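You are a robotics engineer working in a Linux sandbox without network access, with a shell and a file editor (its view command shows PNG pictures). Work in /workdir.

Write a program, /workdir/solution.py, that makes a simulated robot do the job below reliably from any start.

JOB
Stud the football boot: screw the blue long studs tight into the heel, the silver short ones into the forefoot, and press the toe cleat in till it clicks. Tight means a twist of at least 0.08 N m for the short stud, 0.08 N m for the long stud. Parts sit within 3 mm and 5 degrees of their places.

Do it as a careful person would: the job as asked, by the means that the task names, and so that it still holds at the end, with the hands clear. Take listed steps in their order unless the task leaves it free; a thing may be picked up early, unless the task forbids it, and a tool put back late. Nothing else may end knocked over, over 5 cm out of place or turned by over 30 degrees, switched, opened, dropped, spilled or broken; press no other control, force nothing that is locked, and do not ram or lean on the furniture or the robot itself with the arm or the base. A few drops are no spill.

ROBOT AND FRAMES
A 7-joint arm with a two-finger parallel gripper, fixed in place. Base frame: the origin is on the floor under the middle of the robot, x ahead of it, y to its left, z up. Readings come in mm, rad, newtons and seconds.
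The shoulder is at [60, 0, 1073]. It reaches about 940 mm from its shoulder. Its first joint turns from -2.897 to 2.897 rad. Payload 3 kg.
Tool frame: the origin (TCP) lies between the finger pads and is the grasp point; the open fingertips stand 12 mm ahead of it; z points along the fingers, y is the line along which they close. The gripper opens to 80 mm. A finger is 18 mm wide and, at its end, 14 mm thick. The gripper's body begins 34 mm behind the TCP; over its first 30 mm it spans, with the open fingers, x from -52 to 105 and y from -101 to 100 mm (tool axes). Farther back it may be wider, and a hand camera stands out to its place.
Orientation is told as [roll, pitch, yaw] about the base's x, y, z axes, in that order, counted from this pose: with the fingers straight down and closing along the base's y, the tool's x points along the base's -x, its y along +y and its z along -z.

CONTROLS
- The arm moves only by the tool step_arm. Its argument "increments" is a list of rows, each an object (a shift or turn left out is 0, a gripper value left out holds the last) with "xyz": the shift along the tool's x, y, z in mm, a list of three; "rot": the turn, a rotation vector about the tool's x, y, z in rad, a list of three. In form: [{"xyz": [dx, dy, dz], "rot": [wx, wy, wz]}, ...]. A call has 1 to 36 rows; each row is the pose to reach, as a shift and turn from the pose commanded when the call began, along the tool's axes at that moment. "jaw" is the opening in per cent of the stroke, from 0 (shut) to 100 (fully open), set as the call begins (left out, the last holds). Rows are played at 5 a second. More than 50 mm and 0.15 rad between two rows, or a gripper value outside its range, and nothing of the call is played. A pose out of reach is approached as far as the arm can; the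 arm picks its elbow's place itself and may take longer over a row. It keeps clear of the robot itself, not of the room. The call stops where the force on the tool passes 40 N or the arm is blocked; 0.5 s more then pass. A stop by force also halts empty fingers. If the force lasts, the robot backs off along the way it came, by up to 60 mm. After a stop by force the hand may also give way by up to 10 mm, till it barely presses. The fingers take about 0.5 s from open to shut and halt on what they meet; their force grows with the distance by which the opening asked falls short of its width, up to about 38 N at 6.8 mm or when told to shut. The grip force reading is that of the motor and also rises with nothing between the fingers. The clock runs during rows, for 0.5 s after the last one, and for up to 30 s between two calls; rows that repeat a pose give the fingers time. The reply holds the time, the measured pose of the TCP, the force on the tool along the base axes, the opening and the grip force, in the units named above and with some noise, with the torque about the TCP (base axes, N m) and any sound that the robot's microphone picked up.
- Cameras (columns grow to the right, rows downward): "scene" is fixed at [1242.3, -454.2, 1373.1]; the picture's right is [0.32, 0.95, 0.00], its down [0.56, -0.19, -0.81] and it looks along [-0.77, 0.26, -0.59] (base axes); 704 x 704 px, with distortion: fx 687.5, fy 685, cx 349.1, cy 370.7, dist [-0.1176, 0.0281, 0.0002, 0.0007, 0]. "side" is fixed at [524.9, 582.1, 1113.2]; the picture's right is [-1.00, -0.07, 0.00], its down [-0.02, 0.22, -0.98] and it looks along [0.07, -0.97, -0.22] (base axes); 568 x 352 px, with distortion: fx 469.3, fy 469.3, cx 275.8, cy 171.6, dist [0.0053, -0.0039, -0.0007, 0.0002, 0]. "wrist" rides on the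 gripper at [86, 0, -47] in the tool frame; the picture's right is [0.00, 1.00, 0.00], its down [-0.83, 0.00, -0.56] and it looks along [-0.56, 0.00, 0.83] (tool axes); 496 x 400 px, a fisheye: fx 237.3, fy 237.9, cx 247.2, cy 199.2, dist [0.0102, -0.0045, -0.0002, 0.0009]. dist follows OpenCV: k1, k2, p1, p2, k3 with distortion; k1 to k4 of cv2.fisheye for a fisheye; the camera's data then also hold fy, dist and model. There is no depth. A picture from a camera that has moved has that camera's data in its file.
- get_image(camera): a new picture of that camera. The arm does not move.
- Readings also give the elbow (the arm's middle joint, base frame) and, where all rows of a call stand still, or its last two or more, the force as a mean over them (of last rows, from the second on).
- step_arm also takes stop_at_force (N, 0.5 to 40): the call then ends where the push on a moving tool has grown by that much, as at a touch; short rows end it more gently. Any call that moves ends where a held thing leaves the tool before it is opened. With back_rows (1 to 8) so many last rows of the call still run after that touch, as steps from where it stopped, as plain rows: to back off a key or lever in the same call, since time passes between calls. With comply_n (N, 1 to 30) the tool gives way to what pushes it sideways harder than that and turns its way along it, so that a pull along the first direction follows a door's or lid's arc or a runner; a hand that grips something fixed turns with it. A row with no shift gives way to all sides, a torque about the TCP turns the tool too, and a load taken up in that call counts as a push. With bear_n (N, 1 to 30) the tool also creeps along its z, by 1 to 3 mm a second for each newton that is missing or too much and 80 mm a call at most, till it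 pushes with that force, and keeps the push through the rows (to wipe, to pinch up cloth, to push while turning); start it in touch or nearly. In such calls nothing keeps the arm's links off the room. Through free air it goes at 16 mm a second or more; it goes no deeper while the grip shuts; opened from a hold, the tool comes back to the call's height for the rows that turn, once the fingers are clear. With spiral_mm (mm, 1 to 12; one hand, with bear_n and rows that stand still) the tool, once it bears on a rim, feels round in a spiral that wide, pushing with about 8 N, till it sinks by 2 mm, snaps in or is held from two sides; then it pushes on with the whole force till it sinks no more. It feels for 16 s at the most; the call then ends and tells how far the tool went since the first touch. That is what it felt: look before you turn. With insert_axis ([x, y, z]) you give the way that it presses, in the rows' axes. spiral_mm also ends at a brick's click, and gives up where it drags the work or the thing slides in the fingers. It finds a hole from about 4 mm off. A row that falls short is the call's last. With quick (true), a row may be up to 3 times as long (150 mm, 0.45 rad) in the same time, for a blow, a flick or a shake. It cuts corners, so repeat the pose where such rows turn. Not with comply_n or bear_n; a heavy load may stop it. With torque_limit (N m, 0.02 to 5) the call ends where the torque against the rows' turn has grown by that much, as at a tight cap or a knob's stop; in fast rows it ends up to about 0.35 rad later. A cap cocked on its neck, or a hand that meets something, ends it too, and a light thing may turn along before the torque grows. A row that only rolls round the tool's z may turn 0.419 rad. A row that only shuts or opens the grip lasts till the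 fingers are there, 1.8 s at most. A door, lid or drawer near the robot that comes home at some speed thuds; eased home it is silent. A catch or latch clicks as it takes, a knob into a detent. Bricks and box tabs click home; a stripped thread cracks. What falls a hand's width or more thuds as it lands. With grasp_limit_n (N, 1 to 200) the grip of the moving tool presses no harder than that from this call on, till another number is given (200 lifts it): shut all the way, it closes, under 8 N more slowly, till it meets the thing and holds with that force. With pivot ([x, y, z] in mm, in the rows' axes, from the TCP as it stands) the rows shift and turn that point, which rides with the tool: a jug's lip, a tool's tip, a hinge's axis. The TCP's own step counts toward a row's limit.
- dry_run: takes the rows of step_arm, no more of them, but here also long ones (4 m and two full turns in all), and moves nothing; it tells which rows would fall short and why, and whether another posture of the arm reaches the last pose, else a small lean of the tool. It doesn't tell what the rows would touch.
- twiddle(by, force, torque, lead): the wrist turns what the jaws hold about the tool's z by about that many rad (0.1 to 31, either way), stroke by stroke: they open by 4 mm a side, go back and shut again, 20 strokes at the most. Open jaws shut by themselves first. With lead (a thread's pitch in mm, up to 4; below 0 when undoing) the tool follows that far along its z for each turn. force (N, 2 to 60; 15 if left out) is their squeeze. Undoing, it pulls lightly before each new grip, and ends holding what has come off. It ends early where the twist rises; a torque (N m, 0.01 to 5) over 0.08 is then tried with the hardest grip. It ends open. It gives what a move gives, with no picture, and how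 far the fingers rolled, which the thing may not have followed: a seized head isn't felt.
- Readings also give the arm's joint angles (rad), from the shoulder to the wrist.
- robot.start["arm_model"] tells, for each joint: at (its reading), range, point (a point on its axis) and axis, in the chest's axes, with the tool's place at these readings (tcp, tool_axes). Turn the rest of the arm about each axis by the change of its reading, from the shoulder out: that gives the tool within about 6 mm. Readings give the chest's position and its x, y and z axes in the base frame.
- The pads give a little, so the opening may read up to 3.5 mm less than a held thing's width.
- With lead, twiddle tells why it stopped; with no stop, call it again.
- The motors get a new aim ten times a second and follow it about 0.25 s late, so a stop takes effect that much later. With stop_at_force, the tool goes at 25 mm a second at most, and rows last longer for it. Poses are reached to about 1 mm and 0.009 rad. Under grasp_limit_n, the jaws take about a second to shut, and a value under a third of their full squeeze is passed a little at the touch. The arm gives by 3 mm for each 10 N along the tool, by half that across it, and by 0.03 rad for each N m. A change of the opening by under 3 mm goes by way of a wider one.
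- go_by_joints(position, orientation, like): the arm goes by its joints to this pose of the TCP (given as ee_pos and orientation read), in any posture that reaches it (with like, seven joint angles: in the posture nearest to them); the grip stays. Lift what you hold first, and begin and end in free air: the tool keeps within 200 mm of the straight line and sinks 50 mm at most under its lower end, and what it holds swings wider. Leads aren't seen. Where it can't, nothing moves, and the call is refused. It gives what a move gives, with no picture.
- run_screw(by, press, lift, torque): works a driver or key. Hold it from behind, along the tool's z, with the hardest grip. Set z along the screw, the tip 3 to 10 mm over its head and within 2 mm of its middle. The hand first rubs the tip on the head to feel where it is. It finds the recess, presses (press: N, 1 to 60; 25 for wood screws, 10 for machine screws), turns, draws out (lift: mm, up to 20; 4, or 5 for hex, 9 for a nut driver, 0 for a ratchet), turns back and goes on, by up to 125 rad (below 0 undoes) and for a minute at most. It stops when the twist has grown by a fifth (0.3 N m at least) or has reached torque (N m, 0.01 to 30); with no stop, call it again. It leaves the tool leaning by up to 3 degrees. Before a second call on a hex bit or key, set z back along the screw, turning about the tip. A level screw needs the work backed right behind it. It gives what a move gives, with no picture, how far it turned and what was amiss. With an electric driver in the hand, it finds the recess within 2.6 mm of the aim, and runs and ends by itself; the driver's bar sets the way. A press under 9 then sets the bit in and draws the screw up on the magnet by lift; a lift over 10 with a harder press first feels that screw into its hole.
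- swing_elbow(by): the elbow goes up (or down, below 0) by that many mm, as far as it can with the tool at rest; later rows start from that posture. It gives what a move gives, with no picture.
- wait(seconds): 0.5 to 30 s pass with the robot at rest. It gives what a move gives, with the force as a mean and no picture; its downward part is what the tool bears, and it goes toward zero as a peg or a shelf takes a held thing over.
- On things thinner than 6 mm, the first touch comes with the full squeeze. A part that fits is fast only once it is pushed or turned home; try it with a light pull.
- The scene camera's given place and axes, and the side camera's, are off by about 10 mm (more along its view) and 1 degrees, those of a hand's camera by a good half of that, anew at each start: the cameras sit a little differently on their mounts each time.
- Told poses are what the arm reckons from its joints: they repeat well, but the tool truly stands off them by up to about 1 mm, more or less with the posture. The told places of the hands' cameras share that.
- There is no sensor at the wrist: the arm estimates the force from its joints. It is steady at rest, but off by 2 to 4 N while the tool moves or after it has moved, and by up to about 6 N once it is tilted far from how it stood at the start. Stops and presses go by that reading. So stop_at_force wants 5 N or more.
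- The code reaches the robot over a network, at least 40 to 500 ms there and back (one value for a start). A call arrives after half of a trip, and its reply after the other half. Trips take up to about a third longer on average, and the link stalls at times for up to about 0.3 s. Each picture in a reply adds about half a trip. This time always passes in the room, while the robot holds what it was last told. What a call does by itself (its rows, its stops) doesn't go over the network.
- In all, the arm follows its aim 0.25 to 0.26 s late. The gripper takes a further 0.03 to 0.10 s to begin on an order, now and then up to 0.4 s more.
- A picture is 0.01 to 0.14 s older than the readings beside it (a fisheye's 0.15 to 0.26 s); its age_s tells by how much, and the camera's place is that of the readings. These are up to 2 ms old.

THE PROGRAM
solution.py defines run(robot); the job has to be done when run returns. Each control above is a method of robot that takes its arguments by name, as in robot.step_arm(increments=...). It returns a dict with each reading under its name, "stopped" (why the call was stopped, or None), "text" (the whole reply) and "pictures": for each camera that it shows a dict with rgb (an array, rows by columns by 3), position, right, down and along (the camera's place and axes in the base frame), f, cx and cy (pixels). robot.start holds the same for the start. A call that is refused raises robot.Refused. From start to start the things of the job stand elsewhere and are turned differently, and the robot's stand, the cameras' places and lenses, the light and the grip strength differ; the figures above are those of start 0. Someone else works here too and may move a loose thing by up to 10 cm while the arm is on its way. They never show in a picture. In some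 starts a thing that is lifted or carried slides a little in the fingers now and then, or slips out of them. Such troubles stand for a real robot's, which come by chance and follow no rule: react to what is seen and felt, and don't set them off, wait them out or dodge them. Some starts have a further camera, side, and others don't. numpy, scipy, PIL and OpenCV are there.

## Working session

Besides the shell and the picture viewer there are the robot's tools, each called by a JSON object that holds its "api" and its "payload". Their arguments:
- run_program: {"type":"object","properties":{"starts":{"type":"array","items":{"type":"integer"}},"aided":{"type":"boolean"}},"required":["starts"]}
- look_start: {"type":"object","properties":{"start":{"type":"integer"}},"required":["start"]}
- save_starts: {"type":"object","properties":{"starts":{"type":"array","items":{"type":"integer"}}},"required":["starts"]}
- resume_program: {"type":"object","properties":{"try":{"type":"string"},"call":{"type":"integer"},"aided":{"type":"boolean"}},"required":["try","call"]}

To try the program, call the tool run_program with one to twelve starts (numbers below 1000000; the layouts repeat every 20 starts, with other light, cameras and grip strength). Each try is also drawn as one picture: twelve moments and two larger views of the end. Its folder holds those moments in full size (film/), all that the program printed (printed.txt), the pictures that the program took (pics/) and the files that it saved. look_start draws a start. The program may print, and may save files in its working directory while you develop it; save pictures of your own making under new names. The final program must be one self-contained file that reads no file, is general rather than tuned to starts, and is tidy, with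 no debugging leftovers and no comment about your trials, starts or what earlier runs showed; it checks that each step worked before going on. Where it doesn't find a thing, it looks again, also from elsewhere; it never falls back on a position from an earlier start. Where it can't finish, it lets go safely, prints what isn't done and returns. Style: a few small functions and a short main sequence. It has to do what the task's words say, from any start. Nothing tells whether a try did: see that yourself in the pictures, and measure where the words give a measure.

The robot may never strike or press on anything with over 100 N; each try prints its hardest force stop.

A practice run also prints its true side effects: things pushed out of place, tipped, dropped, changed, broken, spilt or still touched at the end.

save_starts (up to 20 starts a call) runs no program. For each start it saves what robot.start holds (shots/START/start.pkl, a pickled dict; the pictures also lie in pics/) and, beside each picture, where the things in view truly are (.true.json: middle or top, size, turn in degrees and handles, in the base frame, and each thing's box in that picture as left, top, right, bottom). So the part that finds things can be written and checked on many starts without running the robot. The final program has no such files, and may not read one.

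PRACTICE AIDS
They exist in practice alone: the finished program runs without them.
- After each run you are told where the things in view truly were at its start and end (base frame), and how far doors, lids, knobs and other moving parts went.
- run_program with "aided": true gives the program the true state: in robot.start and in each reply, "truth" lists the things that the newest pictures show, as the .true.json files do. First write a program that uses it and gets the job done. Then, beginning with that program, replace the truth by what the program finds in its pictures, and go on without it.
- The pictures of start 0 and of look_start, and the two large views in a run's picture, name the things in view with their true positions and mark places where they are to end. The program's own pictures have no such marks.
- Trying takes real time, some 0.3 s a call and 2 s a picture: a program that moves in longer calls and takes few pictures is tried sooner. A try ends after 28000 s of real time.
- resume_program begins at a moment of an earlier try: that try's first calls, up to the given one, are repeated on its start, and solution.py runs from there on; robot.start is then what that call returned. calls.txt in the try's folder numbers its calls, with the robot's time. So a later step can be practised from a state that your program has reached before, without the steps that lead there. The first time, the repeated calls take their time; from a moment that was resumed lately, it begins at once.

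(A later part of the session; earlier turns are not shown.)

```bash
cd /workdir && sed -n 420,800p solution_036.py
```

```text
def calibrate(arm):
    """Finds the boot and learns from its sockets how the wrist camera sits."""
    boot = search_patch(arm, BOOT)
    views = []
    for roll, ahead, z in ((-90, 40, 110), (-90, 0, 70), (0, 10, 130), (0, -20, 70),
                           (90, 40, 110), (90, 0, 70), (180, 60, 110), (180, 0, 70)):
        arm.move(over(boot.p, roll, ahead, SOLE + z))
        views.append(arm.look())
    boot = max(boot, Pose(boot.p, turn(np.pi * UP) @ boot.R),
               key=lambda b: sum(s for view in views[::2] for *_, s in spot_sockets(view, b, True)))
    arm.mount, boot = adjust(views, boot)
    return boot, views


def fit_oblong(views, oblong, guess, angles):
    """The pose of the block or the boot near a guess, trying turns in degrees, and how well its outline fits."""
    plane = grid(150, 85, 1)
    edges = np.mean([plane_edges(view, guess.world(plane), 1) for view in views], 0)
    point, score, angle = max(((*summit(outline_fit(edges, oblong.outline, 1, a), plane, np.zeros(2), 25), a)
                               for a in rad(angles)), key=lambda found: found[1])
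    return Pose(guess.world(point), turn(angle * UP) @ guess.R), score


def look_down(arm, point):
    """Pictures of a place from high enough to clear everything, from four sides."""
    views = []
    arm.clear()
    for roll in (-90, 0, 90, 180):
        arm.move(over(point, roll, -15, TABLE + 245))
        views.append(arm.look())
    return views


def find_block(arm, boot):
    """The stud block's pose, and the pictures from above that show it."""
    guess = search_patch(arm, BLOCK, boot.p)
    views = look_down(arm, guess.p)
    block, score = fit_oblong(views, BLOCK, guess, np.add.outer([0, 180], np.arange(-8, 9)).ravel())
    if score < .4:
        raise Trouble('the stud block is not to be made out')
    return block, views


# ---------------------------------------------------------------- the studs and the cleat

FOOT = 9.5  # from a part's origin, where it is held, down to the end of its pin or tongue
LEAST_FIT = {'long stud': .56, 'short stud': .56, 'toe cleat': .8}  # of an outline to the pictures' edges
Part = namedtuple('Part', 'kind tilt pose floor score fit lift', defaults=(None, 0))


def ring(height, radius, half_x=0., half_y=0., n=24):
    angles = (np.arange(n) + .5) * 2 * np.pi / n
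    x, y = np.cos(angles), np.sin(angles)
    return np.c_[radius * x + half_x * np.sign(x), radius * y + half_y * np.sign(y), np.full(n, height - FOOT)]


class Shape:
    """Convex pieces, each spanned by rings, and the tilts in degrees at which the whole can rest."""

    def __init__(self, rests, *pieces):
        self.rests, self.corners = rests, np.vstack([np.vstack(rings) for rings in pieces])
        hulls, bits = [ConvexHull(np.vstack(rings)) for rings in pieces], []
        self.faces = [np.unique(hull.equations.round(6), axis=0) for hull in hulls]
        for piece, hull in enumerate(hulls):
            for (i, corner), j in np.ndenumerate(hull.neighbors):
                left, right = hull.equations[[i, j], :3]
                if j > i and left @ right < .9995:
                    a, b = hull.points[np.delete(hull.simplices[i], corner)]
                    n = int(np.linalg.norm(b - a) / 1.5) + 1
                    bits += [(a + (b - a) * (k + .5) / n, (b - a) / n, left, right, piece) for k in range(n)]
        self.middle, self.along, self.left, self.right, self.piece = map(np.array, zip(*bits))
        self.sharp = (self.left * self.right).sum(1) < .87

    def edges(self, eye):
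        """Middles and extents of the bits of edge that show from a place."""
        left, right = self.left @ eye > 0, self.right @ eye > 0
        shown = np.flatnonzero((left != right) | left & right & self.sharp)
        for piece, faces in enumerate(self.faces):
            slope = faces[:, :3] @ eye + 1e-9
            meets = -(self.middle[shown] @ faces[:, :3].T + faces[:, 3] + .02) / slope
            missed = np.maximum(meets[:, slope < 0].max(1), 0) > meets[:, slope > 0].min(1)
            shown = shown[missed | (self.piece[shown] == piece)]
        return self.middle[shown], self.along[shown]

    def resting(self, tilt, heading, point):
        R = turn(heading * UP) @ turn([0, rad(tilt), 0])
        return Pose(point - (self.corners @ R[2]).min() * UP, R)


def stud(length, lying):
    return Shape((0, 40, 90, lying, 180), [ring(0, 2.4, n=12), ring(5.5, 2.4, n=12)],
                 [ring(5.5, 9.24, n=6), ring(13.5, 9.24, n=6)], [ring(13.5, 7.9), ring(length, 5)])


SHAPES = {'long stud': stud(23.5, 107), 'short stud': stud(18.5, 122), 'toe cleat': Shape(
    (0, 90, 180), [ring(0, 1.5, .7, 8.9, 16), ring(1.2, 1.8, 1, 9.2, 16), ring(6, 1.8, 1, 9.2, 16)],
    [ring(6, 3.3, 2.7, 10.7, 16), ring(15, 3.3, 2.7, 10.7, 16), ring(20, .5, 2.7, 10.5, 16)])}


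def match(shape, pose, views, shifts, floor=-np.inf):
    """The best of a grid of shifts by the pictures' edges: its score, its score per pixel and the pose."""
    total = length = 0
    for view in views:
        middle, along = shape.edges(pose.local(view.camera.p))
        middle, along = pose.world(middle), along @ pose.R.T
        start, end = (view.project((middle + half * along)[middle[:, 2] > floor]) for half in (-.5, .5))
        pixels, angle = (start + end) / 2, 2 * bearing((end - start).T)
        crowd = np.exp(-((pixels[:, None] - pixels) ** 2).sum(2) / 8) * np.cos(angle[:, None] - angle).clip(0)
        weight = gap(start, end) / np.maximum(1, crowd @ gap(start, end) / 5)
        moves = view.project(pose.p + shifts.reshape(-1, 1, 3)) - view.project(pose.p)
        edges = cv2.remap(view.edges, np.float32(pixels + moves), None, cv2.INTER_LINEAR)
        agree = (-edges[..., 0] * np.cos(angle) - edges[..., 1] * np.sin(angle)).clip(-.5, 1.6)
        score = ((agree - .45) @ weight).reshape(shifts.shape[:2])
        total, length = total + (score + cv2.dilate(score, np.ones((3, 3)))) / 2, length + weight.sum()
    return total.max(), total.max() / length + .45, pose.shifted(shifts.reshape(-1, 3)[total.argmax()])


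def fit_part(kind, tilt, point, views, floor):
    """The part of this kind and tilt, with its lowest point near the given one, that fits the pictures best.

    It is placed at the given height; its lift tells how much higher it shows.
    """
    shape, heading, lift = SHAPES[kind], 0, 0
    all_round = range(0, 360 if tilt % 180 else 180 if kind == 'toe cleat' else 60, 12)
    for turns, lifts, shifts in ((all_round, [0], grid(7, 7, 1)), ([0], range(-2, 3), grid(2, 2, .5)),
                                 (range(-9, 10, 3), [0], grid(1.4, 1.4, .35))):
        score, fit, pose, heading, lift = max(
            ((*match(shape, shape.resting(tilt, h, point + z * UP), views, shifts, floor + z - .2), h, z)
             for h, z in product(heading + rad(turns), np.add(lift, lifts))), key=lambda found: found[0])
        point = level(pose.p, point[2])
    return Part(kind, tilt, pose.shifted(-lift * UP), floor, score, fit, lift)


def over_sole(boot, points):
    x, y, _ = np.moveaxis(boot.local(points), -1, 0)
    return abs(y) < np.interp(x, TREAD[:, 0], TREAD[:, 1], 0, 0)


def ring_fit(view, points, block, boot):
    """How much like the middle of a part each point of a level grid looks, leaving out the block and the boot."""
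    rays = points - view.camera.p
    base, top, upper, sole = (beyond(pose, halves, points + rays * (z - points[..., 2:]) / rays[..., 2:])
                              for pose, halves, heights in ((block, BLOCK_HALVES, (TABLE, BLOCK_TOP)),
                                                            (boot, BOOT.halves, (SOLE - 70, SOLE))) for z in heights)
    edges = edge_field(view.warp(points), .8, 2.5, .012)
    edges[(abs(top) < 2) | (abs(np.minimum(base, top)) < 2)] = 0
    hidden = ~view.sees(points) | (points[0, 0, 2] < SOLE < view.camera.p[2]) & (np.minimum(upper, sole) < 9)
    return np.ma.array(outline_fit(edges, [(0, 0, r, r, r) for r in (6, 7.5, 9, 10.5)], 1), mask=hidden)


def spot_parts(views, block, boot, centre, radius):
    """What may be parts, best first; till seen from close by, each counts as an upright stud of its colour."""
    points = grid(radius + 15, radius + 15, 1) + level(centre, 0)
    floors = np.select([over_sole(boot, points), beyond(block, BLOCK_HALVES, points) < 0],
                       [boot.p[2] + TREAD[0, 2], BLOCK_TOP], TABLE)
    score = np.zeros(floors.shape)
    for floor in np.unique(floors):
        fits = np.ma.array([ring_fit(view, points + (floor + FOOT) * UP, block, boot) for view in views])
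        score += (floors == floor) * (fits.count(0) > 1) * fits.mean(0).filled(0)
    for seat in boot.world([*SEATS, SEATS[6] + [0, 9, 0], SEATS[6] - [0, 9, 0]]):
        score[gap(points, seat) < 14] = 0
    peaks = (score == cv2.dilate(score, np.ones((13, 13)))) & (score > .17) & (gap(points, centre) < radius)
    parts = []
    for point, floor, value in zip(points[peaks], floors[peaks], score[peaks]):
        point[2] = floor + FOOT
        _, green, blue = np.median([view.warp(point + grid(4, 4, 2)).mean((0, 1))
                                    for view in views if view.sees(point)], 0) + 20
        parts.append(Part('long stud' if blue > 1.2 * green else 'short stud', 0, Pose(point, np.eye(3)), floor, value))
    return sorted(parts, key=lambda part: -part.score)


def identify(spot, views, block):
    """The part, if any, that explains close views of a spot: lying on a surface, or stuck in the block."""
    point = spot.pose.p
    views, outside = [view for view in views if view.sees(point)], beyond(block, BLOCK_HALVES, point)
    guesses = [(kind, tilt, floor, floor) for floor in ((TABLE, BLOCK_TOP) if abs(outside) < 4 else [spot.floor])
               for kind in SHAPES if (kind == 'long stud') == (spot.kind == 'long stud')
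               for tilt in SHAPES[kind].rests]
    if gap(block.world(HOLES), point).min() < 7:
        guesses.append((spot.kind, 0, BLOCK_TOP - 5.5, BLOCK_TOP))
    if gap(block.world(BLOCK_SLOT), point) < 12:
        guesses.append(('toe cleat', 0, BLOCK_TOP + 1, BLOCK_TOP + 7))
    parts = [fit_part(kind, tilt, level(point, foot), views, floor) for kind, tilt, foot, floor in guesses]
    return max((part for part in parts if part.fit > LEAST_FIT[part.kind]), key=lambda part: part.score, default=None)


# ---------------------------------------------------------------- keeping clear of what is on the table

def box(x, y, z, step):
    return np.array(list(product(*(np.linspace(a, b, int((b - a) / step) + 2) for a, b in (x, y, z)))))


FINGER = np.vstack([box((-9, 9), (0, 14), (-10, 12), 4), box((-9, 9), (0, 26), (-34, -10), 8)])
HAND = np.vstack([box((-26, 26), (-102, 102), (-100, -36), 14), box((-52, -20), (-20, 20), (-85, -45), 14),
                  box((20, 100), (-22, 22), (-90, -50), 14), box((-65, 65), (-65, 65), (-260, -100), 28)])
EYE = np.array([86, 0, -47])
LOOK_OFFSETS = (25, 0), (0, 0), (-30, 0), (25, -70), (25, 70), (60, -70), (60, 70)  # from the hand to the point
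BALL = np.array([unit(corner) for corner in box((-1, 1), (-1, 1), (-1, -.01), .6)])
CHART_CORNER, CHART_SIZE = np.array([-1100, -1200]), 2400


def body(pose, opening):
    """Points all over the fingers, the hand, the wrist and the forearm."""
    finger = FINGER + [0, opening / 2, 0]
    wrist, hinge, elbow, _ = posture(pose)
    return np.vstack([pose.world(np.vstack([finger, finger * [1, -1, 1], HAND])),
                      *(wrist + side * hinge + 60 * BALL for side in (-70, 70)),
                      *(point + 85 * BALL for point in np.linspace(wrist, elbow, 6))])


def cells(points):
    return np.int32(points[..., :2] - CHART_CORNER + .5).clip(0, CHART_SIZE - 1)


def map_table(views, block, boot):
    """Points of bare table with how far it stays bare round them, and the outlines of the clutter on it."""
    points = grid(560, 560, 5) + level((block.p + boot.p) / 2, TABLE)
    hues = np.ma.array([np.diff(np.log(view.warp(points, cv2.blur(view.rgb, (3, 3))) + 20.)) for view in views],
                       mask=[np.dstack([~view.sees(points)] * 2) for view in views])
    from_block, from_boot = beyond(block, BLOCK_HALVES, points), beyond(boot, BOOT_HALVES, points)
    votes = abs(hues - np.ma.median(hues[:, abs(from_block - 60) < 30].reshape(-1, 2), 0)).max(3) < .09
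    share = votes.mean(0).filled(0)
    seen = (votes.count(0) > 1) & (gap(points, points.mean((0, 1))) < 560)
    plain = cv2.morphologyEx(np.uint8(seen & (share > .7)), cv2.MORPH_OPEN, np.ones((9, 9)))
    _, labels = cv2.connectedComponents(plain | (from_boot < 100) | (from_block < 50))
    frame = cv2.minAreaRect(np.argwhere(plain & (labels == labels.flat[from_block.argmin()]))[:, ::-1])
    inside = cv2.fillConvexPoly(np.zeros_like(plain), np.int32(cv2.boxPoints(frame)), 1)
    bare = cv2.medianBlur(np.uint8(seen & (share > .3) | (from_block < 30)), 5)
    clutter = inside & seen & ~bare & (from_boot > 60)
    outlines, _ = cv2.findContours(cv2.morphologyEx(clutter, cv2.MORPH_OPEN, np.ones((5, 5))),
                                   cv2.RETR_EXTERNAL, cv2.CHAIN_APPROX_SIMPLE)
    room = 5 * cv2.distanceTransform(bare & inside, cv2.DIST_L2, 5)
    return points[::3, ::3][room[::3, ::3] > 38], [points[line[:, 0, 1], line[:, 0, 0]] for line in outlines]


class Bench:
    """What is known of the things on the table, and the moves that depend on it."""

    def __init__(self, arm):
        self.arm, self.parts, self.fitted, self.failed = arm, [], [], []
        self.holding, self.at_seat = None, False
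        arm.straighten()
        self.boot, views = calibrate(arm)
        self.block, above = find_block(arm, self.boot)
        self.bare, self.clutter = map_table(views + above, self.block, self.boot)
        self.note_parts(above, self.block.p)

    def find_boot(self):
        """Looks whether the boot has moved, and what lies on and round it."""
        seen = search_patch(self.arm, BOOT)
        spin = turn(wrap(bearing(seen.R[:, 0]) - bearing(self.boot.R[:, 0]), period=np.pi) * UP)
        views = look_down(self.arm, seen.p)
        boot, score = fit_oblong(views, BOOT, Pose(level(seen.p, self.boot.p[2]), spin @ self.boot.R), range(-9, 10))
        if score > .15 and gap(boot.world(SEATS), self.boot.world(SEATS)).max() > 3:
            self.fitted = [part._replace(pose=boot.carrying(self.boot.inside(part.pose))) for part in self.fitted]
            self.boot = boot
        self.note_parts(views, self.boot.p)

    def survey(self, centre=None):
        """Looks the table over anew, round the block or round another place."""
        if centre is None:
            self.block, views = find_block(self.arm, self.boot)
            self.note_parts(views, self.block.p)
        else:
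            self.note_parts(look_down(self.arm, centre), centre)

    def note_parts(self, views, centre, radius=260):
        """Replaces what was known of the parts round a place by what the pictures show."""
        self.parts = [part for part in self.parts if gap(part.pose.p, centre) > radius - 60]
        self.chart()
        self.parts += [spot for spot in spot_parts(views, self.block, self.boot, centre, radius)
                       if self.height(spot.pose.p) < spot.floor + 8
                       and min(gap(self.bare, spot.pose.p).min(), beyond(self.boot, BOOT_HALVES, spot.pose.p)) < 55]
        self.chart()

    def doubt(self, grip):
        """A surcharge on grips much like those that have failed."""
        return sum(gap(grip.pose.p, pose.p) < 15 and np.trace(grip.pose.R.T @ pose.R) > 2.9 for pose in self.failed) / 2

    def chart(self, without=()):
        """Draws how high things stand over the table, a cell to the millimetre."""
        corners = np.array([[-1, -1, 0], [1, -1, 0], [1, 1, 0], [-1, 1, 0]])
        things = [(self.block.world(corners * [*BLOCK_HALVES, 0]), BLOCK_TOP + 1, 1),
                  (self.block.world(corners * [6, 15, 0] + BLOCK_SLOT), BLOCK_TOP + 7, 1),
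                  (self.boot.world(corners * [*BOOT_HALVES, 0]), TABLE + 15, 1),
                  (self.boot.world(np.vstack([TREAD, TREAD[::-1] * [1, -1, 1]])), self.boot.p[2] + TREAD[0, 2], 10),
                  (self.boot.world(corners * [7, 15, 0] + SEATS[6]), self.boot.p[2] + 1, 1)]
        things += [(seat + ring(FOOT, 10), seat[2] + 1, 1) for seat in self.boot.world(SEATS[:6])]
        things += [(outline, TABLE + 230, 50) for outline in self.clutter]
        for part in self.parts + self.fitted:
            if not any(part is other for other in without) and (part.fit or part.score > .22):
                points = part.pose.world(SHAPES[part.kind].corners)
                outline = points[ConvexHull(points[:, :2]).vertices]
                things.append((outline, points[:, 2].max() + 2, 1 if part.fit else 8))
        self.heights = np.zeros((CHART_SIZE, CHART_SIZE), np.uint8)
        for outline, top, rim in sorted(things, key=lambda thing: thing[1]):
            cv2.fillPoly(self.heights, [cells(outline)], round(top - TABLE))
            cv2.polylines(self.heights, [cells(outline)], True, round(top - TABLE), rim)

    def height(self, points):
        return TABLE + self.heights[cells(points)[..., 1], cells(points)[..., 0]]

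    def clash(self, pose, opening, margin):
        """How far the arm would have to rise from a pose to be clear of everything by a margin sideways."""
        points = body(pose, opening)
        return max((self.height(points + shift) - points[:, 2]).max() for shift in margin * ring(FOOT, 1, n=6))

    def allows(self, pose, opening, margin):
        return posture(pose)[3] and self.clash(pose, opening, margin) < 0

    def travel(self, goal, **args):
        """Takes the hand to a pose, or as near over it as is clear: upright on the way, and over what is between."""
        arm = self.arm
        upright = [within_reach(Pose(p, tool(bearing(R[:, 0])))) for p, R in (arm.pose, goal)]
        poses = arm.path(*upright, goal)
        opening = max(arm.width, .8 * args.get('jaw', 0))
        heights = np.array([p[2] + max(self.clash(Pose(p, R), opening, 10) + 18, 0) for p, R in poses])
        apart = abs(np.subtract.outer(*[np.arange(len(poses))] * 2))
        heights = (heights - 25 * (apart - 1).clip(0)).max(1)
        poses = [within_reach(Pose(level(p, z), R)) for (p, R), z in zip(poses, heights)]
        arm.glide(arm.path(Pose(level(arm.pose.p, heights[0]), arm.pose.R)) + poses, **args)
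        if arm.state['elbow'][2] < posture(arm.pose)[2][2] - 20:
            arm.call('swing_elbow', by=200)

    def viewpoints(self, point):
        """Three clear hand poses that show a point from close by, at a slant and from different sides."""
        ways, chosen = [], []
        for roll, (ahead, aside), up in product(rad(range(80, 361, 20)), LOOK_OFFSETS, (60, 95, 150, 260)):
            R = tool(azimuth(point) + roll)
            pose = within_reach(Pose(point - R @ [ahead, aside, up], R))
            sight = pose.world(EYE) - point
            ray = point + np.outer(np.linspace(.25, 1, 20), sight)
            hidden = (self.height(ray) > ray[:, 2]).any() or not self.arm.would_see(pose, point + grid(12, 12, 24))
            cost = np.linalg.norm(sight) / 100 + 5 * (np.arccos(unit(sight)[2]) - .6) ** 2 + abs(aside) / 500
            ways.append((cost + 3 * hidden + abs(roll - self.arm.roll) / 100, bearing(sight), roll, pose))
        for _ in range(3):
            ways.sort(key=lambda way: way[0] + sum((1 + np.cos(way[1] - other[1])) ** 2 / 3 for other in chosen))
            while len(ways) > 3 and not self.allows(ways[0][3].shifted(-18 * UP), 80, 10):
                ways.pop(0)
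            chosen.append(ways.pop(0))
        chosen.sort(key=lambda way: way[2], reverse=self.arm.roll > rad(220))
        return [way[3] for way in chosen]

    def look_round(self, point):
        views = []
        for pose in self.viewpoints(point):
            self.travel(pose, jaw=100)
            views.append(self.arm.look())
        return views

    def inspect(self, point):
        """Looks closely at a place and works out which parts lie there, and how."""
        views, found = self.look_round(point), []
        if beyond(self.block, BLOCK_HALVES, point) < 50:
            block, score = fit_oblong(views, BLOCK, self.block, np.arange(-3, 3.1, .75))
            self.block = block if score > .4 else find_block(self.arm, self.boot)[0]
        spots = spot_parts(views, self.block, self.boot, point, 55)
        for spot in [spot for spot in spots if abs(spot.floor - point[2]) < 50][:6]:
            if all(gap(spot.pose.p, part.pose.p) > 13 for part in found):
                found += filter(None, [identify(spot, views, self.block)])
        self.parts = found + [part for part in self.parts if gap(part.pose.p, point) > 48
                              and all(gap(part.pose.p, other.pose.p) > 14 for other in found)]
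        self.chart()
        return found


# ---------------------------------------------------------------- choosing a grip

PITCHES = np.arange(-32, 53, 2)  # degrees that the hand can lean on the table
MOVES_LEFT = {0: 1, 40: 2, 90: 2.4, 107: 3, 122: 3, 180: 3.6}  # by a part's tilt
# A grip that is not for fitting the part says at which pitch to put it down, and at which tilt it will rest.
Grip = namedtuple('Grip', 'pose width opening release rest')


def put_down(part, R):
    """What is left to do, the best pitch and the resting tilt for a part that is taken with the hand so turned."""
    axis = R.T @ part.pose.R[:, 2]
    tilts = np.degrees(np.arccos((np.sin(rad(PITCHES)) * axis[0] - np.cos(rad(PITCHES)) * axis[2]).clip(-1, 1)))
    return min((MOVES_LEFT[rest] + abs(tilt - rest) / 25 + (pitch / 160) ** 2, pitch, rest)
               for rest in SHAPES[part.kind].rests for pitch, tilt in zip(PITCHES, tilts) if abs(tilt - rest) < 8)
```

```bash
cd /workdir && sed -n 800,1170p solution_036.py
```

```text
def least_depth(height, pitch, ahead):
    """How far along the fingers a point at this height has to lie for their tips to be off the ground."""
    return 12 - (height - 9 * abs(np.sin(rad(pitch))) - ahead * np.sin(rad(pitch))) / np.cos(rad(pitch))


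def ways_to_grip(part, block):
    """Yields grips with what they cost: mostly the moves that are then left till the part is fitted."""
    shape, cleat = SHAPES[part.kind], part.kind == 'toe cleat'
    all_round = not cleat and part.tilt % 180 == 0
    own = bearing(part.pose.R[:, 1]) - np.pi / 2
    for swing, pitch in product(range(0, 360, 10), (0, -10, 10, -20, 20, -26, 30, -32, 36, 40, 44, 48, 52)):
        heading = rad(swing) + (bearing(block.R[:, 0]) if all_round else own)
        R = tool(heading, rad(pitch))
        if part.tilt and (all_round or swing % 180 == 0):
            cost, release, rest = put_down(part, R)
        else:
            cost, release, rest = MOVES_LEFT[part.tilt], pitch, part.tilt
        skew = abs(np.cos(3 * (heading - own))) / 10 if all_round else abs(np.sin(2 * (heading - own))) / 2
        across = shape.corners @ part.pose.R.T @ R[:, 1]
        ways = []
        for ahead in (0, -1.5, 1.5, -3, 3, -6.5, 6.5):
            depth = max(least_depth(part.pose.p[2] - part.floor - .7, pitch, ahead),
                        least_depth(shape.resting(rest, 0, 0).p[2] + .5, release, ahead), 5)
            ways += [(cost, ahead, depth, release) for depth in {depth, max(depth, 10)} if depth < 11]
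            if part.tilt == pitch == 0 and (swing % 180 == 90 if cleat else ahead == 0):
                ways.append((0, ahead, 10, None))
        for (cost, ahead, depth, release), spare in product(ways, (10, 5)):
            pose = Pose(part.pose.p - R @ [ahead, -(across.max() + across.min()) / 2, depth], R)
            yield (cost + skew + (pitch / 160) ** 2 + (depth / 20) ** 2 + (ahead / 10) ** 2 + .5 / spare,
                   Grip(pose, np.ptp(across), np.ptp(across) + spare, release, rest))


def choose_grip(bench, part):
    """The cheapest grip that is clear; failing that, one that may nudge the neighbours."""
    ways = sorted(((cost + extra + bench.doubt(grip), margin, grip) for cost, grip in ways_to_grip(part, bench.block)
                   for margin, extra in ((3.5, 0), (2.2, .2), (1, 1.4))), key=lambda way: way[0])
    for ignored in ([part], bench.parts):
        bench.chart(ignored)
        for cost, margin, grip in ways:
            if bench.allows(grip.pose, grip.opening, margin):
                bench.chart()
                return grip
    bench.failed.append(part.pose)
    raise Trouble(f'there is no way to take hold of a {part.kind}')


def choose_station(bench, part, grip):
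    """The hand's pose for putting a part down near by, on bare table and with room for the next grip."""
    held = grip.pose.inside(part.pose)
    bench.chart([part])
    next_grips = (((0, PITCHES[0]), (180, PITCHES[-1])) if grip.rest >= 90
                  else ((0, 0), (180, 0)) if grip.rest else ((90, 0), (-90, 0)))
    for margin in (15, 6):
        for spot in sorted(bench.bare, key=lambda point: gap(point, part.pose.p)):
            if gap(spot, SHOULDER) > 775 or bench.height(spot + grid(35, 35, 5)).max() > TABLE:
                continue
            for heading in azimuth(spot) + rad([-70, -90, 80, -50, 100, -30, -110, 60, 120, 180, 150, 210]):
                R = tool(heading, rad(grip.release))
                lying = R @ held.R
                pose = Pose(spot - (SHAPES[part.kind].corners @ lying[2]).min() * UP - R @ held.p, R)
                again = spot + 16 * UP + 10 * unit(level(spot - SHOULDER, 0))
                if bench.allows(pose.shifted(2 * UP), grip.opening, margin) and any(
                        bench.allows(Pose(again, tool(bearing(lying[:, 1]) + rad(swing - 90), rad(pitch))), 40, margin)
                        for swing, pitch in next_grips):
                    bench.chart()
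                    return pose
    raise Trouble(f'there is no room to put a {part.kind} down')


# ---------------------------------------------------------------- fetching a part

def search(bench, kind, least, tried):
    """Looks closely at the likely spots not yet tried, easiest first, till one holds a part of this kind."""
    def likely(part):
        alike = part.kind == kind if part.fit else (part.kind == 'long stud') == (kind == 'long stud')
        return alike and part.score > least and all(gap(part.pose.p, point) > 12 for point in tried)

    def effort(part):
        failures = sum(gap(part.pose.p, pose.p) < 15 for pose in bench.failed)
        in_the_way = part.floor > BLOCK_TOP + 50 and part.score > .32
        return failures - 4 * in_the_way + (MOVES_LEFT[part.tilt] if part.fit else 5.5 - 8 * min(part.score, .55))

    for _ in range(6):
        guess = min(filter(likely, bench.parts), key=effort, default=None)
        if not guess:
            break
        point = guess.pose.p
        tried.append(point)
        found = [part for part in bench.inspect(point) if part.kind == kind and gap(part.pose.p, point) < 30]
        if found:
            return min(found, key=lambda part: gap(part.pose.p, point))


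def locate(bench, kind):
    """A part of this kind, seen just now; where there is none, the table is looked over anew, place by place."""
    round_boot = bench.boot.world([[0, 130, 0], [0, -130, 0], [210, 0, 0], [-210, 0, 0]])
    round_block = bench.block.world([[0, 200, 0], [0, -200, 0], [240, 0, 0], [-240, 0, 0]])
    places = [*sorted(round_boot, key=lambda place: gap(place, bench.block.p)), *round_block]
    if part := search(bench, kind, .27, []):
        return part
    for least in (.24, .18):
        tried = []
        for place in [None] + [place for place in places if 350 < gap(place, SHOULDER) < 950]:
            bench.survey(place)
            if part := search(bench, kind, least, tried):
                return part
    raise Lost(f'no {kind} is to be found')


def lower(arm, pose, farther):
    """Lowers the hand to a pose and so much farther, or till it meets something; tells how far above it it ends."""
    arm.touch(Pose(level(pose.p, min(pose.p[2] + 7, arm.pose.p[2])), pose.R), 4)
    for _ in range(2):
        if not arm.touch(pose.shifted(-farther * UP)) or arm.pose.p[2] < pose.p[2] + 1.5:
            break
    return arm.pose.p[2] - pose.p[2]


def approach(bench, pose, **args):
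    """Brings the hand over a pose, a little above it."""
    bench.travel(pose.shifted(17 * UP), **args)
    bench.arm.settle(Pose(level(pose.p, bench.arm.pose.p[2]), pose.R))


def take(bench, part, grip):
    """Picks a part up; returns its pose in the hand."""
    arm, pose = bench.arm, grip.pose
    bench.failed.append(pose)
    approach(bench, pose, jaw=grip.opening / .8)
    on_floor = pose.world(FINGER)[:, 2].min() < part.floor + 1
    high = lower(arm, pose, 3 * on_floor)
    if high > 2.2:
        raise Trouble(f'the fingers met something on their way to the {part.kind}')
    if on_floor:
        arm.rise(.7)
    elif arm.miss(pose) > .7:
        arm.move(pose)
    held = arm.pose.inside(part.pose)
    arm.jaws(0)
    if not 9 < arm.width < grip.width + 3:
        raise Trouble(f'the fingers missed the {part.kind}')
    bench.failed.pop()
    bench.parts = [other for other in bench.parts if other is not part]
    bench.holding = part, grip
    bench.chart()
    arm.rise(25)
    return held


def set_down(bench, pose):
    """Puts the held part down and notes where it should be."""
    arm, (part, grip) = bench.arm, bench.holding
    approach(bench, pose)
    if lower(arm, pose, 4) > 10:
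        bench.bare = bench.bare[gap(bench.bare, pose.p) > 35]
        raise Trouble(f'something lies where the {part.kind} was to be put down')
    arm.rise(.4)
    arm.jaws(arm.width + 9)
    bench.holding = None
    bench.parts.append(part._replace(pose=pose.carrying(grip.pose.inside(part.pose)), tilt=0, floor=TABLE))
    bench.chart()
    arm.rise(30)


def fetch(bench, kind):
    """Ends with a part of this kind upright in the fingers, after turning or moving it on the table as needed."""
    for _ in range(8):
        part = locate(bench, kind)
        grip = choose_grip(bench, part)
        if grip.release is None:
            return take(bench, part, grip)
        station = choose_station(bench, part, grip)
        take(bench, part, grip)
        set_down(bench, station)
    raise Trouble(f'the {kind} would not stand up')


# ---------------------------------------------------------------- fitting it

SINK = 5.7  # how far a part goes into its seat


def seat_pose(bench, seat, ahead=0., depth=10.):
    """The hand's pose with the foot of a part, so held, on its seat; it leans no more than the reach asks."""
    target = bench.boot.world(SEATS[seat])
    outward = unit(level(target - SHOULDER, 0))
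    headings = bearing(bench.boot.R[:, 1]) + rad([0, 180]) if STEPS[seat] == 'toe cleat' else [bearing(-outward)]
    for lean, heading in product(rad(np.arange(12)), headings):
        R = turn(lean * np.cross(outward, UP)) @ tool(heading)
        pose = Pose(target - R @ [ahead, 0, depth + FOOT], R)
        if posture(pose.shifted(20 * UP))[3]:
            return pose
    raise Lost('the boot is out of reach')


def see_seat(view, boot, seat):
    """How far from its expected place a seat is seen, and how clearly. A slanting view misleads along the slot."""
    plane = grid(30, 30, .5) + SEATS[seat]
    outline, axes = (SLOT, [1, 0, 0]) if STEPS[seat] == 'toe cleat' else (SOCKET, [1, 1, 0])
    point, score = summit(outline_fit(plane_edges(view, boot.world(plane), .5), outline, .5), plane, SEATS[seat], 9)
    return boot.R @ ((point - SEATS[seat]) * axes), score


def offer(bench, seat, held):
    """Sets the held part's foot on its seat; returns where the hand was aimed."""
    arm, pose = bench.arm, seat_pose(bench, seat, held.p[0], held.p[2])
    approach(bench, pose)
    bench.at_seat, arm.clicked = True, False
    off, score = see_seat(arm.look(), bench.boot, seat)
    if score < .3 or np.linalg.norm(off) > 4.5:
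        raise Trouble(f'the seat for the {STEPS[seat]} is not free where it was')
    bench.boot, pose = bench.boot.shifted(off / 2), pose.shifted(off / 2)
    high = lower(arm, pose, 8)
    if not arm.clicked and abs(high) > 7:
        raise Trouble(f'the {STEPS[seat]} did not come down on its seat')
    return pose


def is_tight(arm):
    """Twists a stud with the hardest grip, well over the twist asked for: a tight one forces the jaws apart."""
    arm.jaws(0)
    widths = [arm.width]
    while len(widths) < 6 and arm.width < min(widths) + .8:
        arm.call('step_arm', increments=[dict(rot=[0, 0, rad(angle)]) for angle in (4, 8, 12)])
        widths.append(arm.width)
    arm.jaws(27)
    return widths[-1] >= min(widths) + .8


def screw_in(bench, pose):
    """Feels the stud into its socket and turns it till it is tight."""
    arm, off = bench.arm, np.zeros(3)
    if bench.holding:
        arm.call('step_arm', increments=[{}] * 3, bear_n=7, spiral_mm=4)
        off = arm.pose.p - pose.p
        if off[2] < -4.5 or arm.width < 9:
            raise Trouble('the stud did not find its socket')
        bench.holding = None
    # The fingers are set back after each run of strokes: low on the hexagon, but off the socket's boss.
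    low = pose.world([0, 0, SINK - .8]) + off.clip(-2, 2) / 2
    if np.linalg.norm(off) > 2.5:
        arm.jaws(27)
        arm.settle(Pose(low - 3 * pose.R[:, 2], pose.R))
    for runs in range(7):
        reply = arm.call('twiddle', by=13.5, lead=.1 if runs else .8, torque=.13)
        if arm.width < 19:
            break
        arm.settle(Pose(low, arm.pose.R @ turn(-rad(60) * UP)))
        if (reply['stopped'] or runs > 1) and is_tight(arm):
            return
    raise Trouble('the stud did not screw tight')


def press_in(bench):
    """Presses the cleat, harder each time, till it is heard to click."""
    arm = bench.arm
    for push in (dict(bear_n=8, spiral_mm=4), dict(bear_n=16), dict(bear_n=26)):
        if not arm.clicked:
            arm.call('step_arm', increments=[{}] * 8, **push)
    if not arm.clicked:
        raise Trouble('the cleat did not click')
    bench.holding = None
    arm.jaws(arm.width + 12)


def look_at_seat(bench, seat):
    """The part that stands on a seat, if there is one, and how far it is from home."""
    kind, point = STEPS[seat], bench.boot.world(SEATS[seat])
    bench.arm.rise(30)
    views = bench.look_round(point + 5 * UP)
    parts = [fit_part(kind, 0, point + z * UP, views, point[2]) for z in (-SINK, -SINK / 2, 0)]
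    part = max(parts, key=lambda part: part.score)
    proud = part.pose.p[2] + part.lift - FOOT + SINK - point[2]
    return (part, proud) if part.fit > (.7 if kind == 'toe cleat' else .58) else (None, np.inf)


def let_go(bench):
    """Leaves the fingers empty and clear; a part that is not caught in its seat goes back on the table."""
    arm = bench.arm
    if bench.holding and arm.width > 5 and not arm.follow(arm.path(arm.pose.shifted(25 * UP)), stop_at_force=12):
        part, grip = bench.holding
        as_it_was = grip._replace(release=np.degrees(tool_angles(grip.pose.R)[1]), rest=part.tilt)
        set_down(bench, choose_station(bench, part, as_it_was))
    bench.holding = None
    arm.jaws(max(arm.width, 20) + 5)
    arm.rise(30)


def grip_on_seat(bench, seat):
    """Shuts the fingers on the part that stands on a seat, if there is one; returns where they were aimed."""
    arm, pose = bench.arm, seat_pose(bench, seat)
    part, proud = look_at_seat(bench, seat)
    if part:
        approach(bench, pose, jaw=35)
        if lower(arm, pose.shifted(np.clip(proud - SINK, -4.5, 0) * UP), 0) > 2:
            raise Trouble(f'the fingers do not go round the {part.kind}')
        arm.jaws(0)
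        if arm.width > 9:
            if part.kind == 'toe cleat':  # should it jam, it is lifted out again
                bench.holding = part, Grip(arm.pose, arm.width, arm.width + 10, None, 0)
            return pose
        let_go(bench)
    bench.at_seat = False


def recover(bench, seat):
    """Looks at how things stand after trouble; gives an aim if a part on the seat has been gripped again."""
    place = bench.arm.pose.p
    bench.at_seat |= beyond(bench.boot, BOOT_HALVES, place) < 30
    let_go(bench)
    if bench.at_seat:
        bench.find_boot()
        return grip_on_seat(bench, seat)
    bench.survey(place if gap(place, bench.block.p) > 150 else None)


def fit(bench, seat, aim):
    """Fits a part to a seat and sees that it is home; aim is given if the fingers are round one there already."""
    kind = STEPS[seat]
    aim = aim or offer(bench, seat, fetch(bench, kind))
    if kind == 'toe cleat':
        press_in(bench)
    else:
        screw_in(bench, aim)
    part, proud = look_at_seat(bench, seat)
    if proud > 3.2 or kind == 'toe cleat' and not bench.arm.clicked:
        raise Trouble(f'the {kind} is not home')
    bench.fitted.append(part)
    bench.at_seat = False
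    bench.chart()


def persist(step, tries):
    """Runs a step, which is told whether it has failed before, till it works."""
    for attempt in range(tries):
        try:
            return step(attempt > 0)
        except Trouble as trouble:
            print(f'Setback: {trouble}.')
    raise Lost('too many setbacks')


def retire(arm, bench):
    """Ends with the fingers empty and the hand well clear."""
    if bench and len(bench.fitted) < len(STEPS):
        with suppress(Trouble):
            let_go(bench)
    with suppress(Trouble):
        arm.clear()


def run(robot):
    arm, bench = Arm(robot), None
    try:
        bench = persist(lambda _: Bench(arm), 4)
        for seat in range(len(STEPS)):
            persist(lambda again: fit(bench, seat, recover(bench, seat) if again else None), 14)
        print('The boot is studded.')
    except Lost as reason:
        print(f'Not done: {", ".join(STEPS[len(bench.fitted) if bench else 0:])} ({reason}).')
    retire(arm, bench)
```

```bash
cd /workdir && cp solution_036.py solution.py; cat lg.sh ld.py tr.py x_dev.py; ls runs | tail -20
```

```text
#!/bin/bash
# lg.sh run_start from_call to_call
awk -v a=$2 -v b=$3 '{c=substr($2,2)+0} c>=a && c<=b' runs/$1/dev.txt | grep -Ev '#(hue|spots|oblong|block)' | awk '!/#seen/ || $NF>0.5' | sed -e 's/stopped in row [0-9]*: //' -e 's/; the commanded.*one//' -e 's/the twist at the wrist rose to the torque asked for/TORQ/' -e 's/  */ /g' | cut -d' ' -f2- | cut -c1-${4:-150}
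import pickle,glob,json
from lib import *
def load(name):
    L=pickle.load(open(f'runs/{name}/log.pkl','rb')); P=sorted(glob.glob(f'runs/{name}/pics/*.png'),key=lambda f:int(f.split('/')[-1].split('_')[0]))
    P=P[len(P)-len(L):]
    for e,f in zip(L,P):
        assert e['cam'] in f,(e['cam'],f); e['file']=f
    return L
def V(e,mount=None):
    return View({**e['pic'],'rgb':cv2.imread(e['file'])[...,::-1].copy()},(e['mount'] if mount is None else mount) if e['cam']=='wrist' else np.zeros(6))
def at(L,call,n=3):
    i=max(i for i,e in enumerate(L) if e['call']<=call); return L[i-n+1:i+1]
def near(e,p,names=STEPS):
    return min((t for t in e['truth'] if t['name'] in names),key=lambda t:np.linalg.norm(np.array(t['centre'])[:2]-np.array(p)[:2]))
def crop(v,p,parts=(),half=32,zoom=5):
    u=v.project(np.array(p,float)); x0,y0=int(u[0])-half,int(u[1])-half
    im=cv2.copyMakeBorder(v.rgb,200,200,200,200,cv2.BORDER_CONSTANT)[y0+200:y0+200+2*half,x0+200:x0+200+2*half]
    im=cv2.resize(im,None,fx=zoom,fy=zoom,interpolation=cv2.INTER_CUBIC)
    for part,col in zip(parts,[(255,0,0),(0,255,0),(255,255,0)]):
        m,a=SHAPES[part.kind].edges(part.pose.local(v.camera.p)); 
        for q in v.project(part.pose.world(m)): cv2.circle(im,tuple(np.int32((q-[x0,y0]+.5)*zoom)),1,col,-1)
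    return im
def save(name,rows):
    w=max(sum(i.shape[1] for i in r) for r in rows)
    cv2.imwrite(name,np.vstack([cv2.copyMakeBorder(np.hstack(r),0,0,0,w-sum(i.shape[1] for i in r),cv2.BORDER_CONSTANT) for r in rows])[...,::-1])
import sys,json,glob,numpy as np
from lib import *
def trace(d,around=5):
    calls=[l.split() for l in open(f'runs/{d}/calls.txt')]
    img=[i for i,c in enumerate(calls) if c[-1]=='get_image']
    P=sorted(glob.glob(f'runs/{d}/pics/*.json'),key=lambda f:int(f.split('/')[-1].split('_')[0])); P=P[len(P)-len(img):]
    out=[]
    for i,f in zip(img,P):
        j=json.load(open(f))
        if 'wrist' in f:
            Rc=np.array([j['right'],j['down'],j['along']]).T; R=Rc@np.array([[0,1,0],[-.83,0,-.56],[-.56,0,.83]]); p=np.array(j['position'])-R@EYE
            out.append((i+1,calls[i][1],f.split('/')[-1][:3],p.round().tolist(),round(np.degrees(wrap(bearing(R[:,0])-azimuth(p),rad(220))))))
        else: out.append((i+1,calls[i][1],'SCENE'))
    S=[k for k,o in enumerate(out) if o[2]=='SCENE'][2:]
    for k in S:
        print(d,'scene at call',out[k][0],out[k][1]); 
        for o in out[k-around:k]: print('    ',o)
        print('     calls:',' '.join(f'{c[-1][:5]}@{c[1]}' for c in calls[out[k-1][0]:out[k][0]]))
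for d in sys.argv[1:]: trace(d,2)


# ---- dev logging
import pickle,time,sys,resource,traceback
TRACE=[]
LOG=[]; _print=print; ARM=[]; DEV=open('dev.txt','w'); NC=[0]; EXTRA={}
def print(*a):
    head=f"{ARM[0].state['clock']:.0f}s c{NC[0]}" if ARM else ''
    _print(head,*a,file=DEV,flush=True)
    if not str(a[0]).startswith('#'):
        _print(head,*a,flush=True)
        if ARM: _print(head,'#state',*(ARM[0].state[k] for k in ('ee_pos','gripper_width','contact_force','elbow','stopped')),[v for k,v in ARM[0].state.items() if 'reach' in k],file=DEV,flush=True)
_call=Arm.call
def call(self,control,**args):
    if not ARM: ARM.append(self)
    NC[0]+=1
    r=_call(self,control,**args)
    if r.get('heard'): print('#heard',r['heard'])
    if r['stopped'] and (('stop_at_force' not in args or 'left' in r['stopped']) and control!='twiddle' and 'spiral_mm' not in args or '40 N' in r['stopped']): print('#stopped',r['stopped'][:80],r['ee_pos'],r['gripper_width'])
    TRACE.append((NC[0],control,{k:v for k,v in args.items()},{k:v for k,v in r.items() if k not in ('pictures','truth','text')},[f.name for f in traceback.extract_stack()[-7:-1]]))
    return r
Arm.call=call
def look(self,camera='wrist'):
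    NC[0]+=1
    r=self.robot.get_image(camera=camera); pic=r['pictures'][camera]
    v=View(pic,self.mount) if camera=='wrist' else View(pic)
    f=sys._getframe(1)
    LOG.append(dict(pic={**pic,'rgb':None},cam=camera,pose=tuple(self.pose),mount=self.mount,truth=r.get('truth'),width=self.width,call=NC[0],who=f.f_code.co_name+'/'+f.f_back.f_code.co_name,extra=EXTRA.copy()))
    return v
Arm.look=look
_take=take
def take(bench,part,grip):
    held=_take(bench,part,grip); EXTRA.update(held=tuple(held),kind=part.kind,boot=tuple(bench.boot),block=tuple(bench.block),release=grip.release); bench.arm.look(); return held
_run=run
def run(robot):
    t=time.time()
    try: _run(robot)
    finally: pickle.dump(LOG,open('log.pkl','wb')); pickle.dump(TRACE,open('trace.pkl','wb')); print('real',round(time.time()-t),'cpu',round(time.process_time()),'MB',resource.getrusage(0).ru_maxrss//1024)
035_start142
035_start144
035_start151
036_start161
036_start163
036_start164
036_start165
036_start166
036_start167
036_start170
036_start171
036_start176
036_start177
036_start178
036_start179
037_start161
037_start165
037_start166
037_start177
037_start178
```

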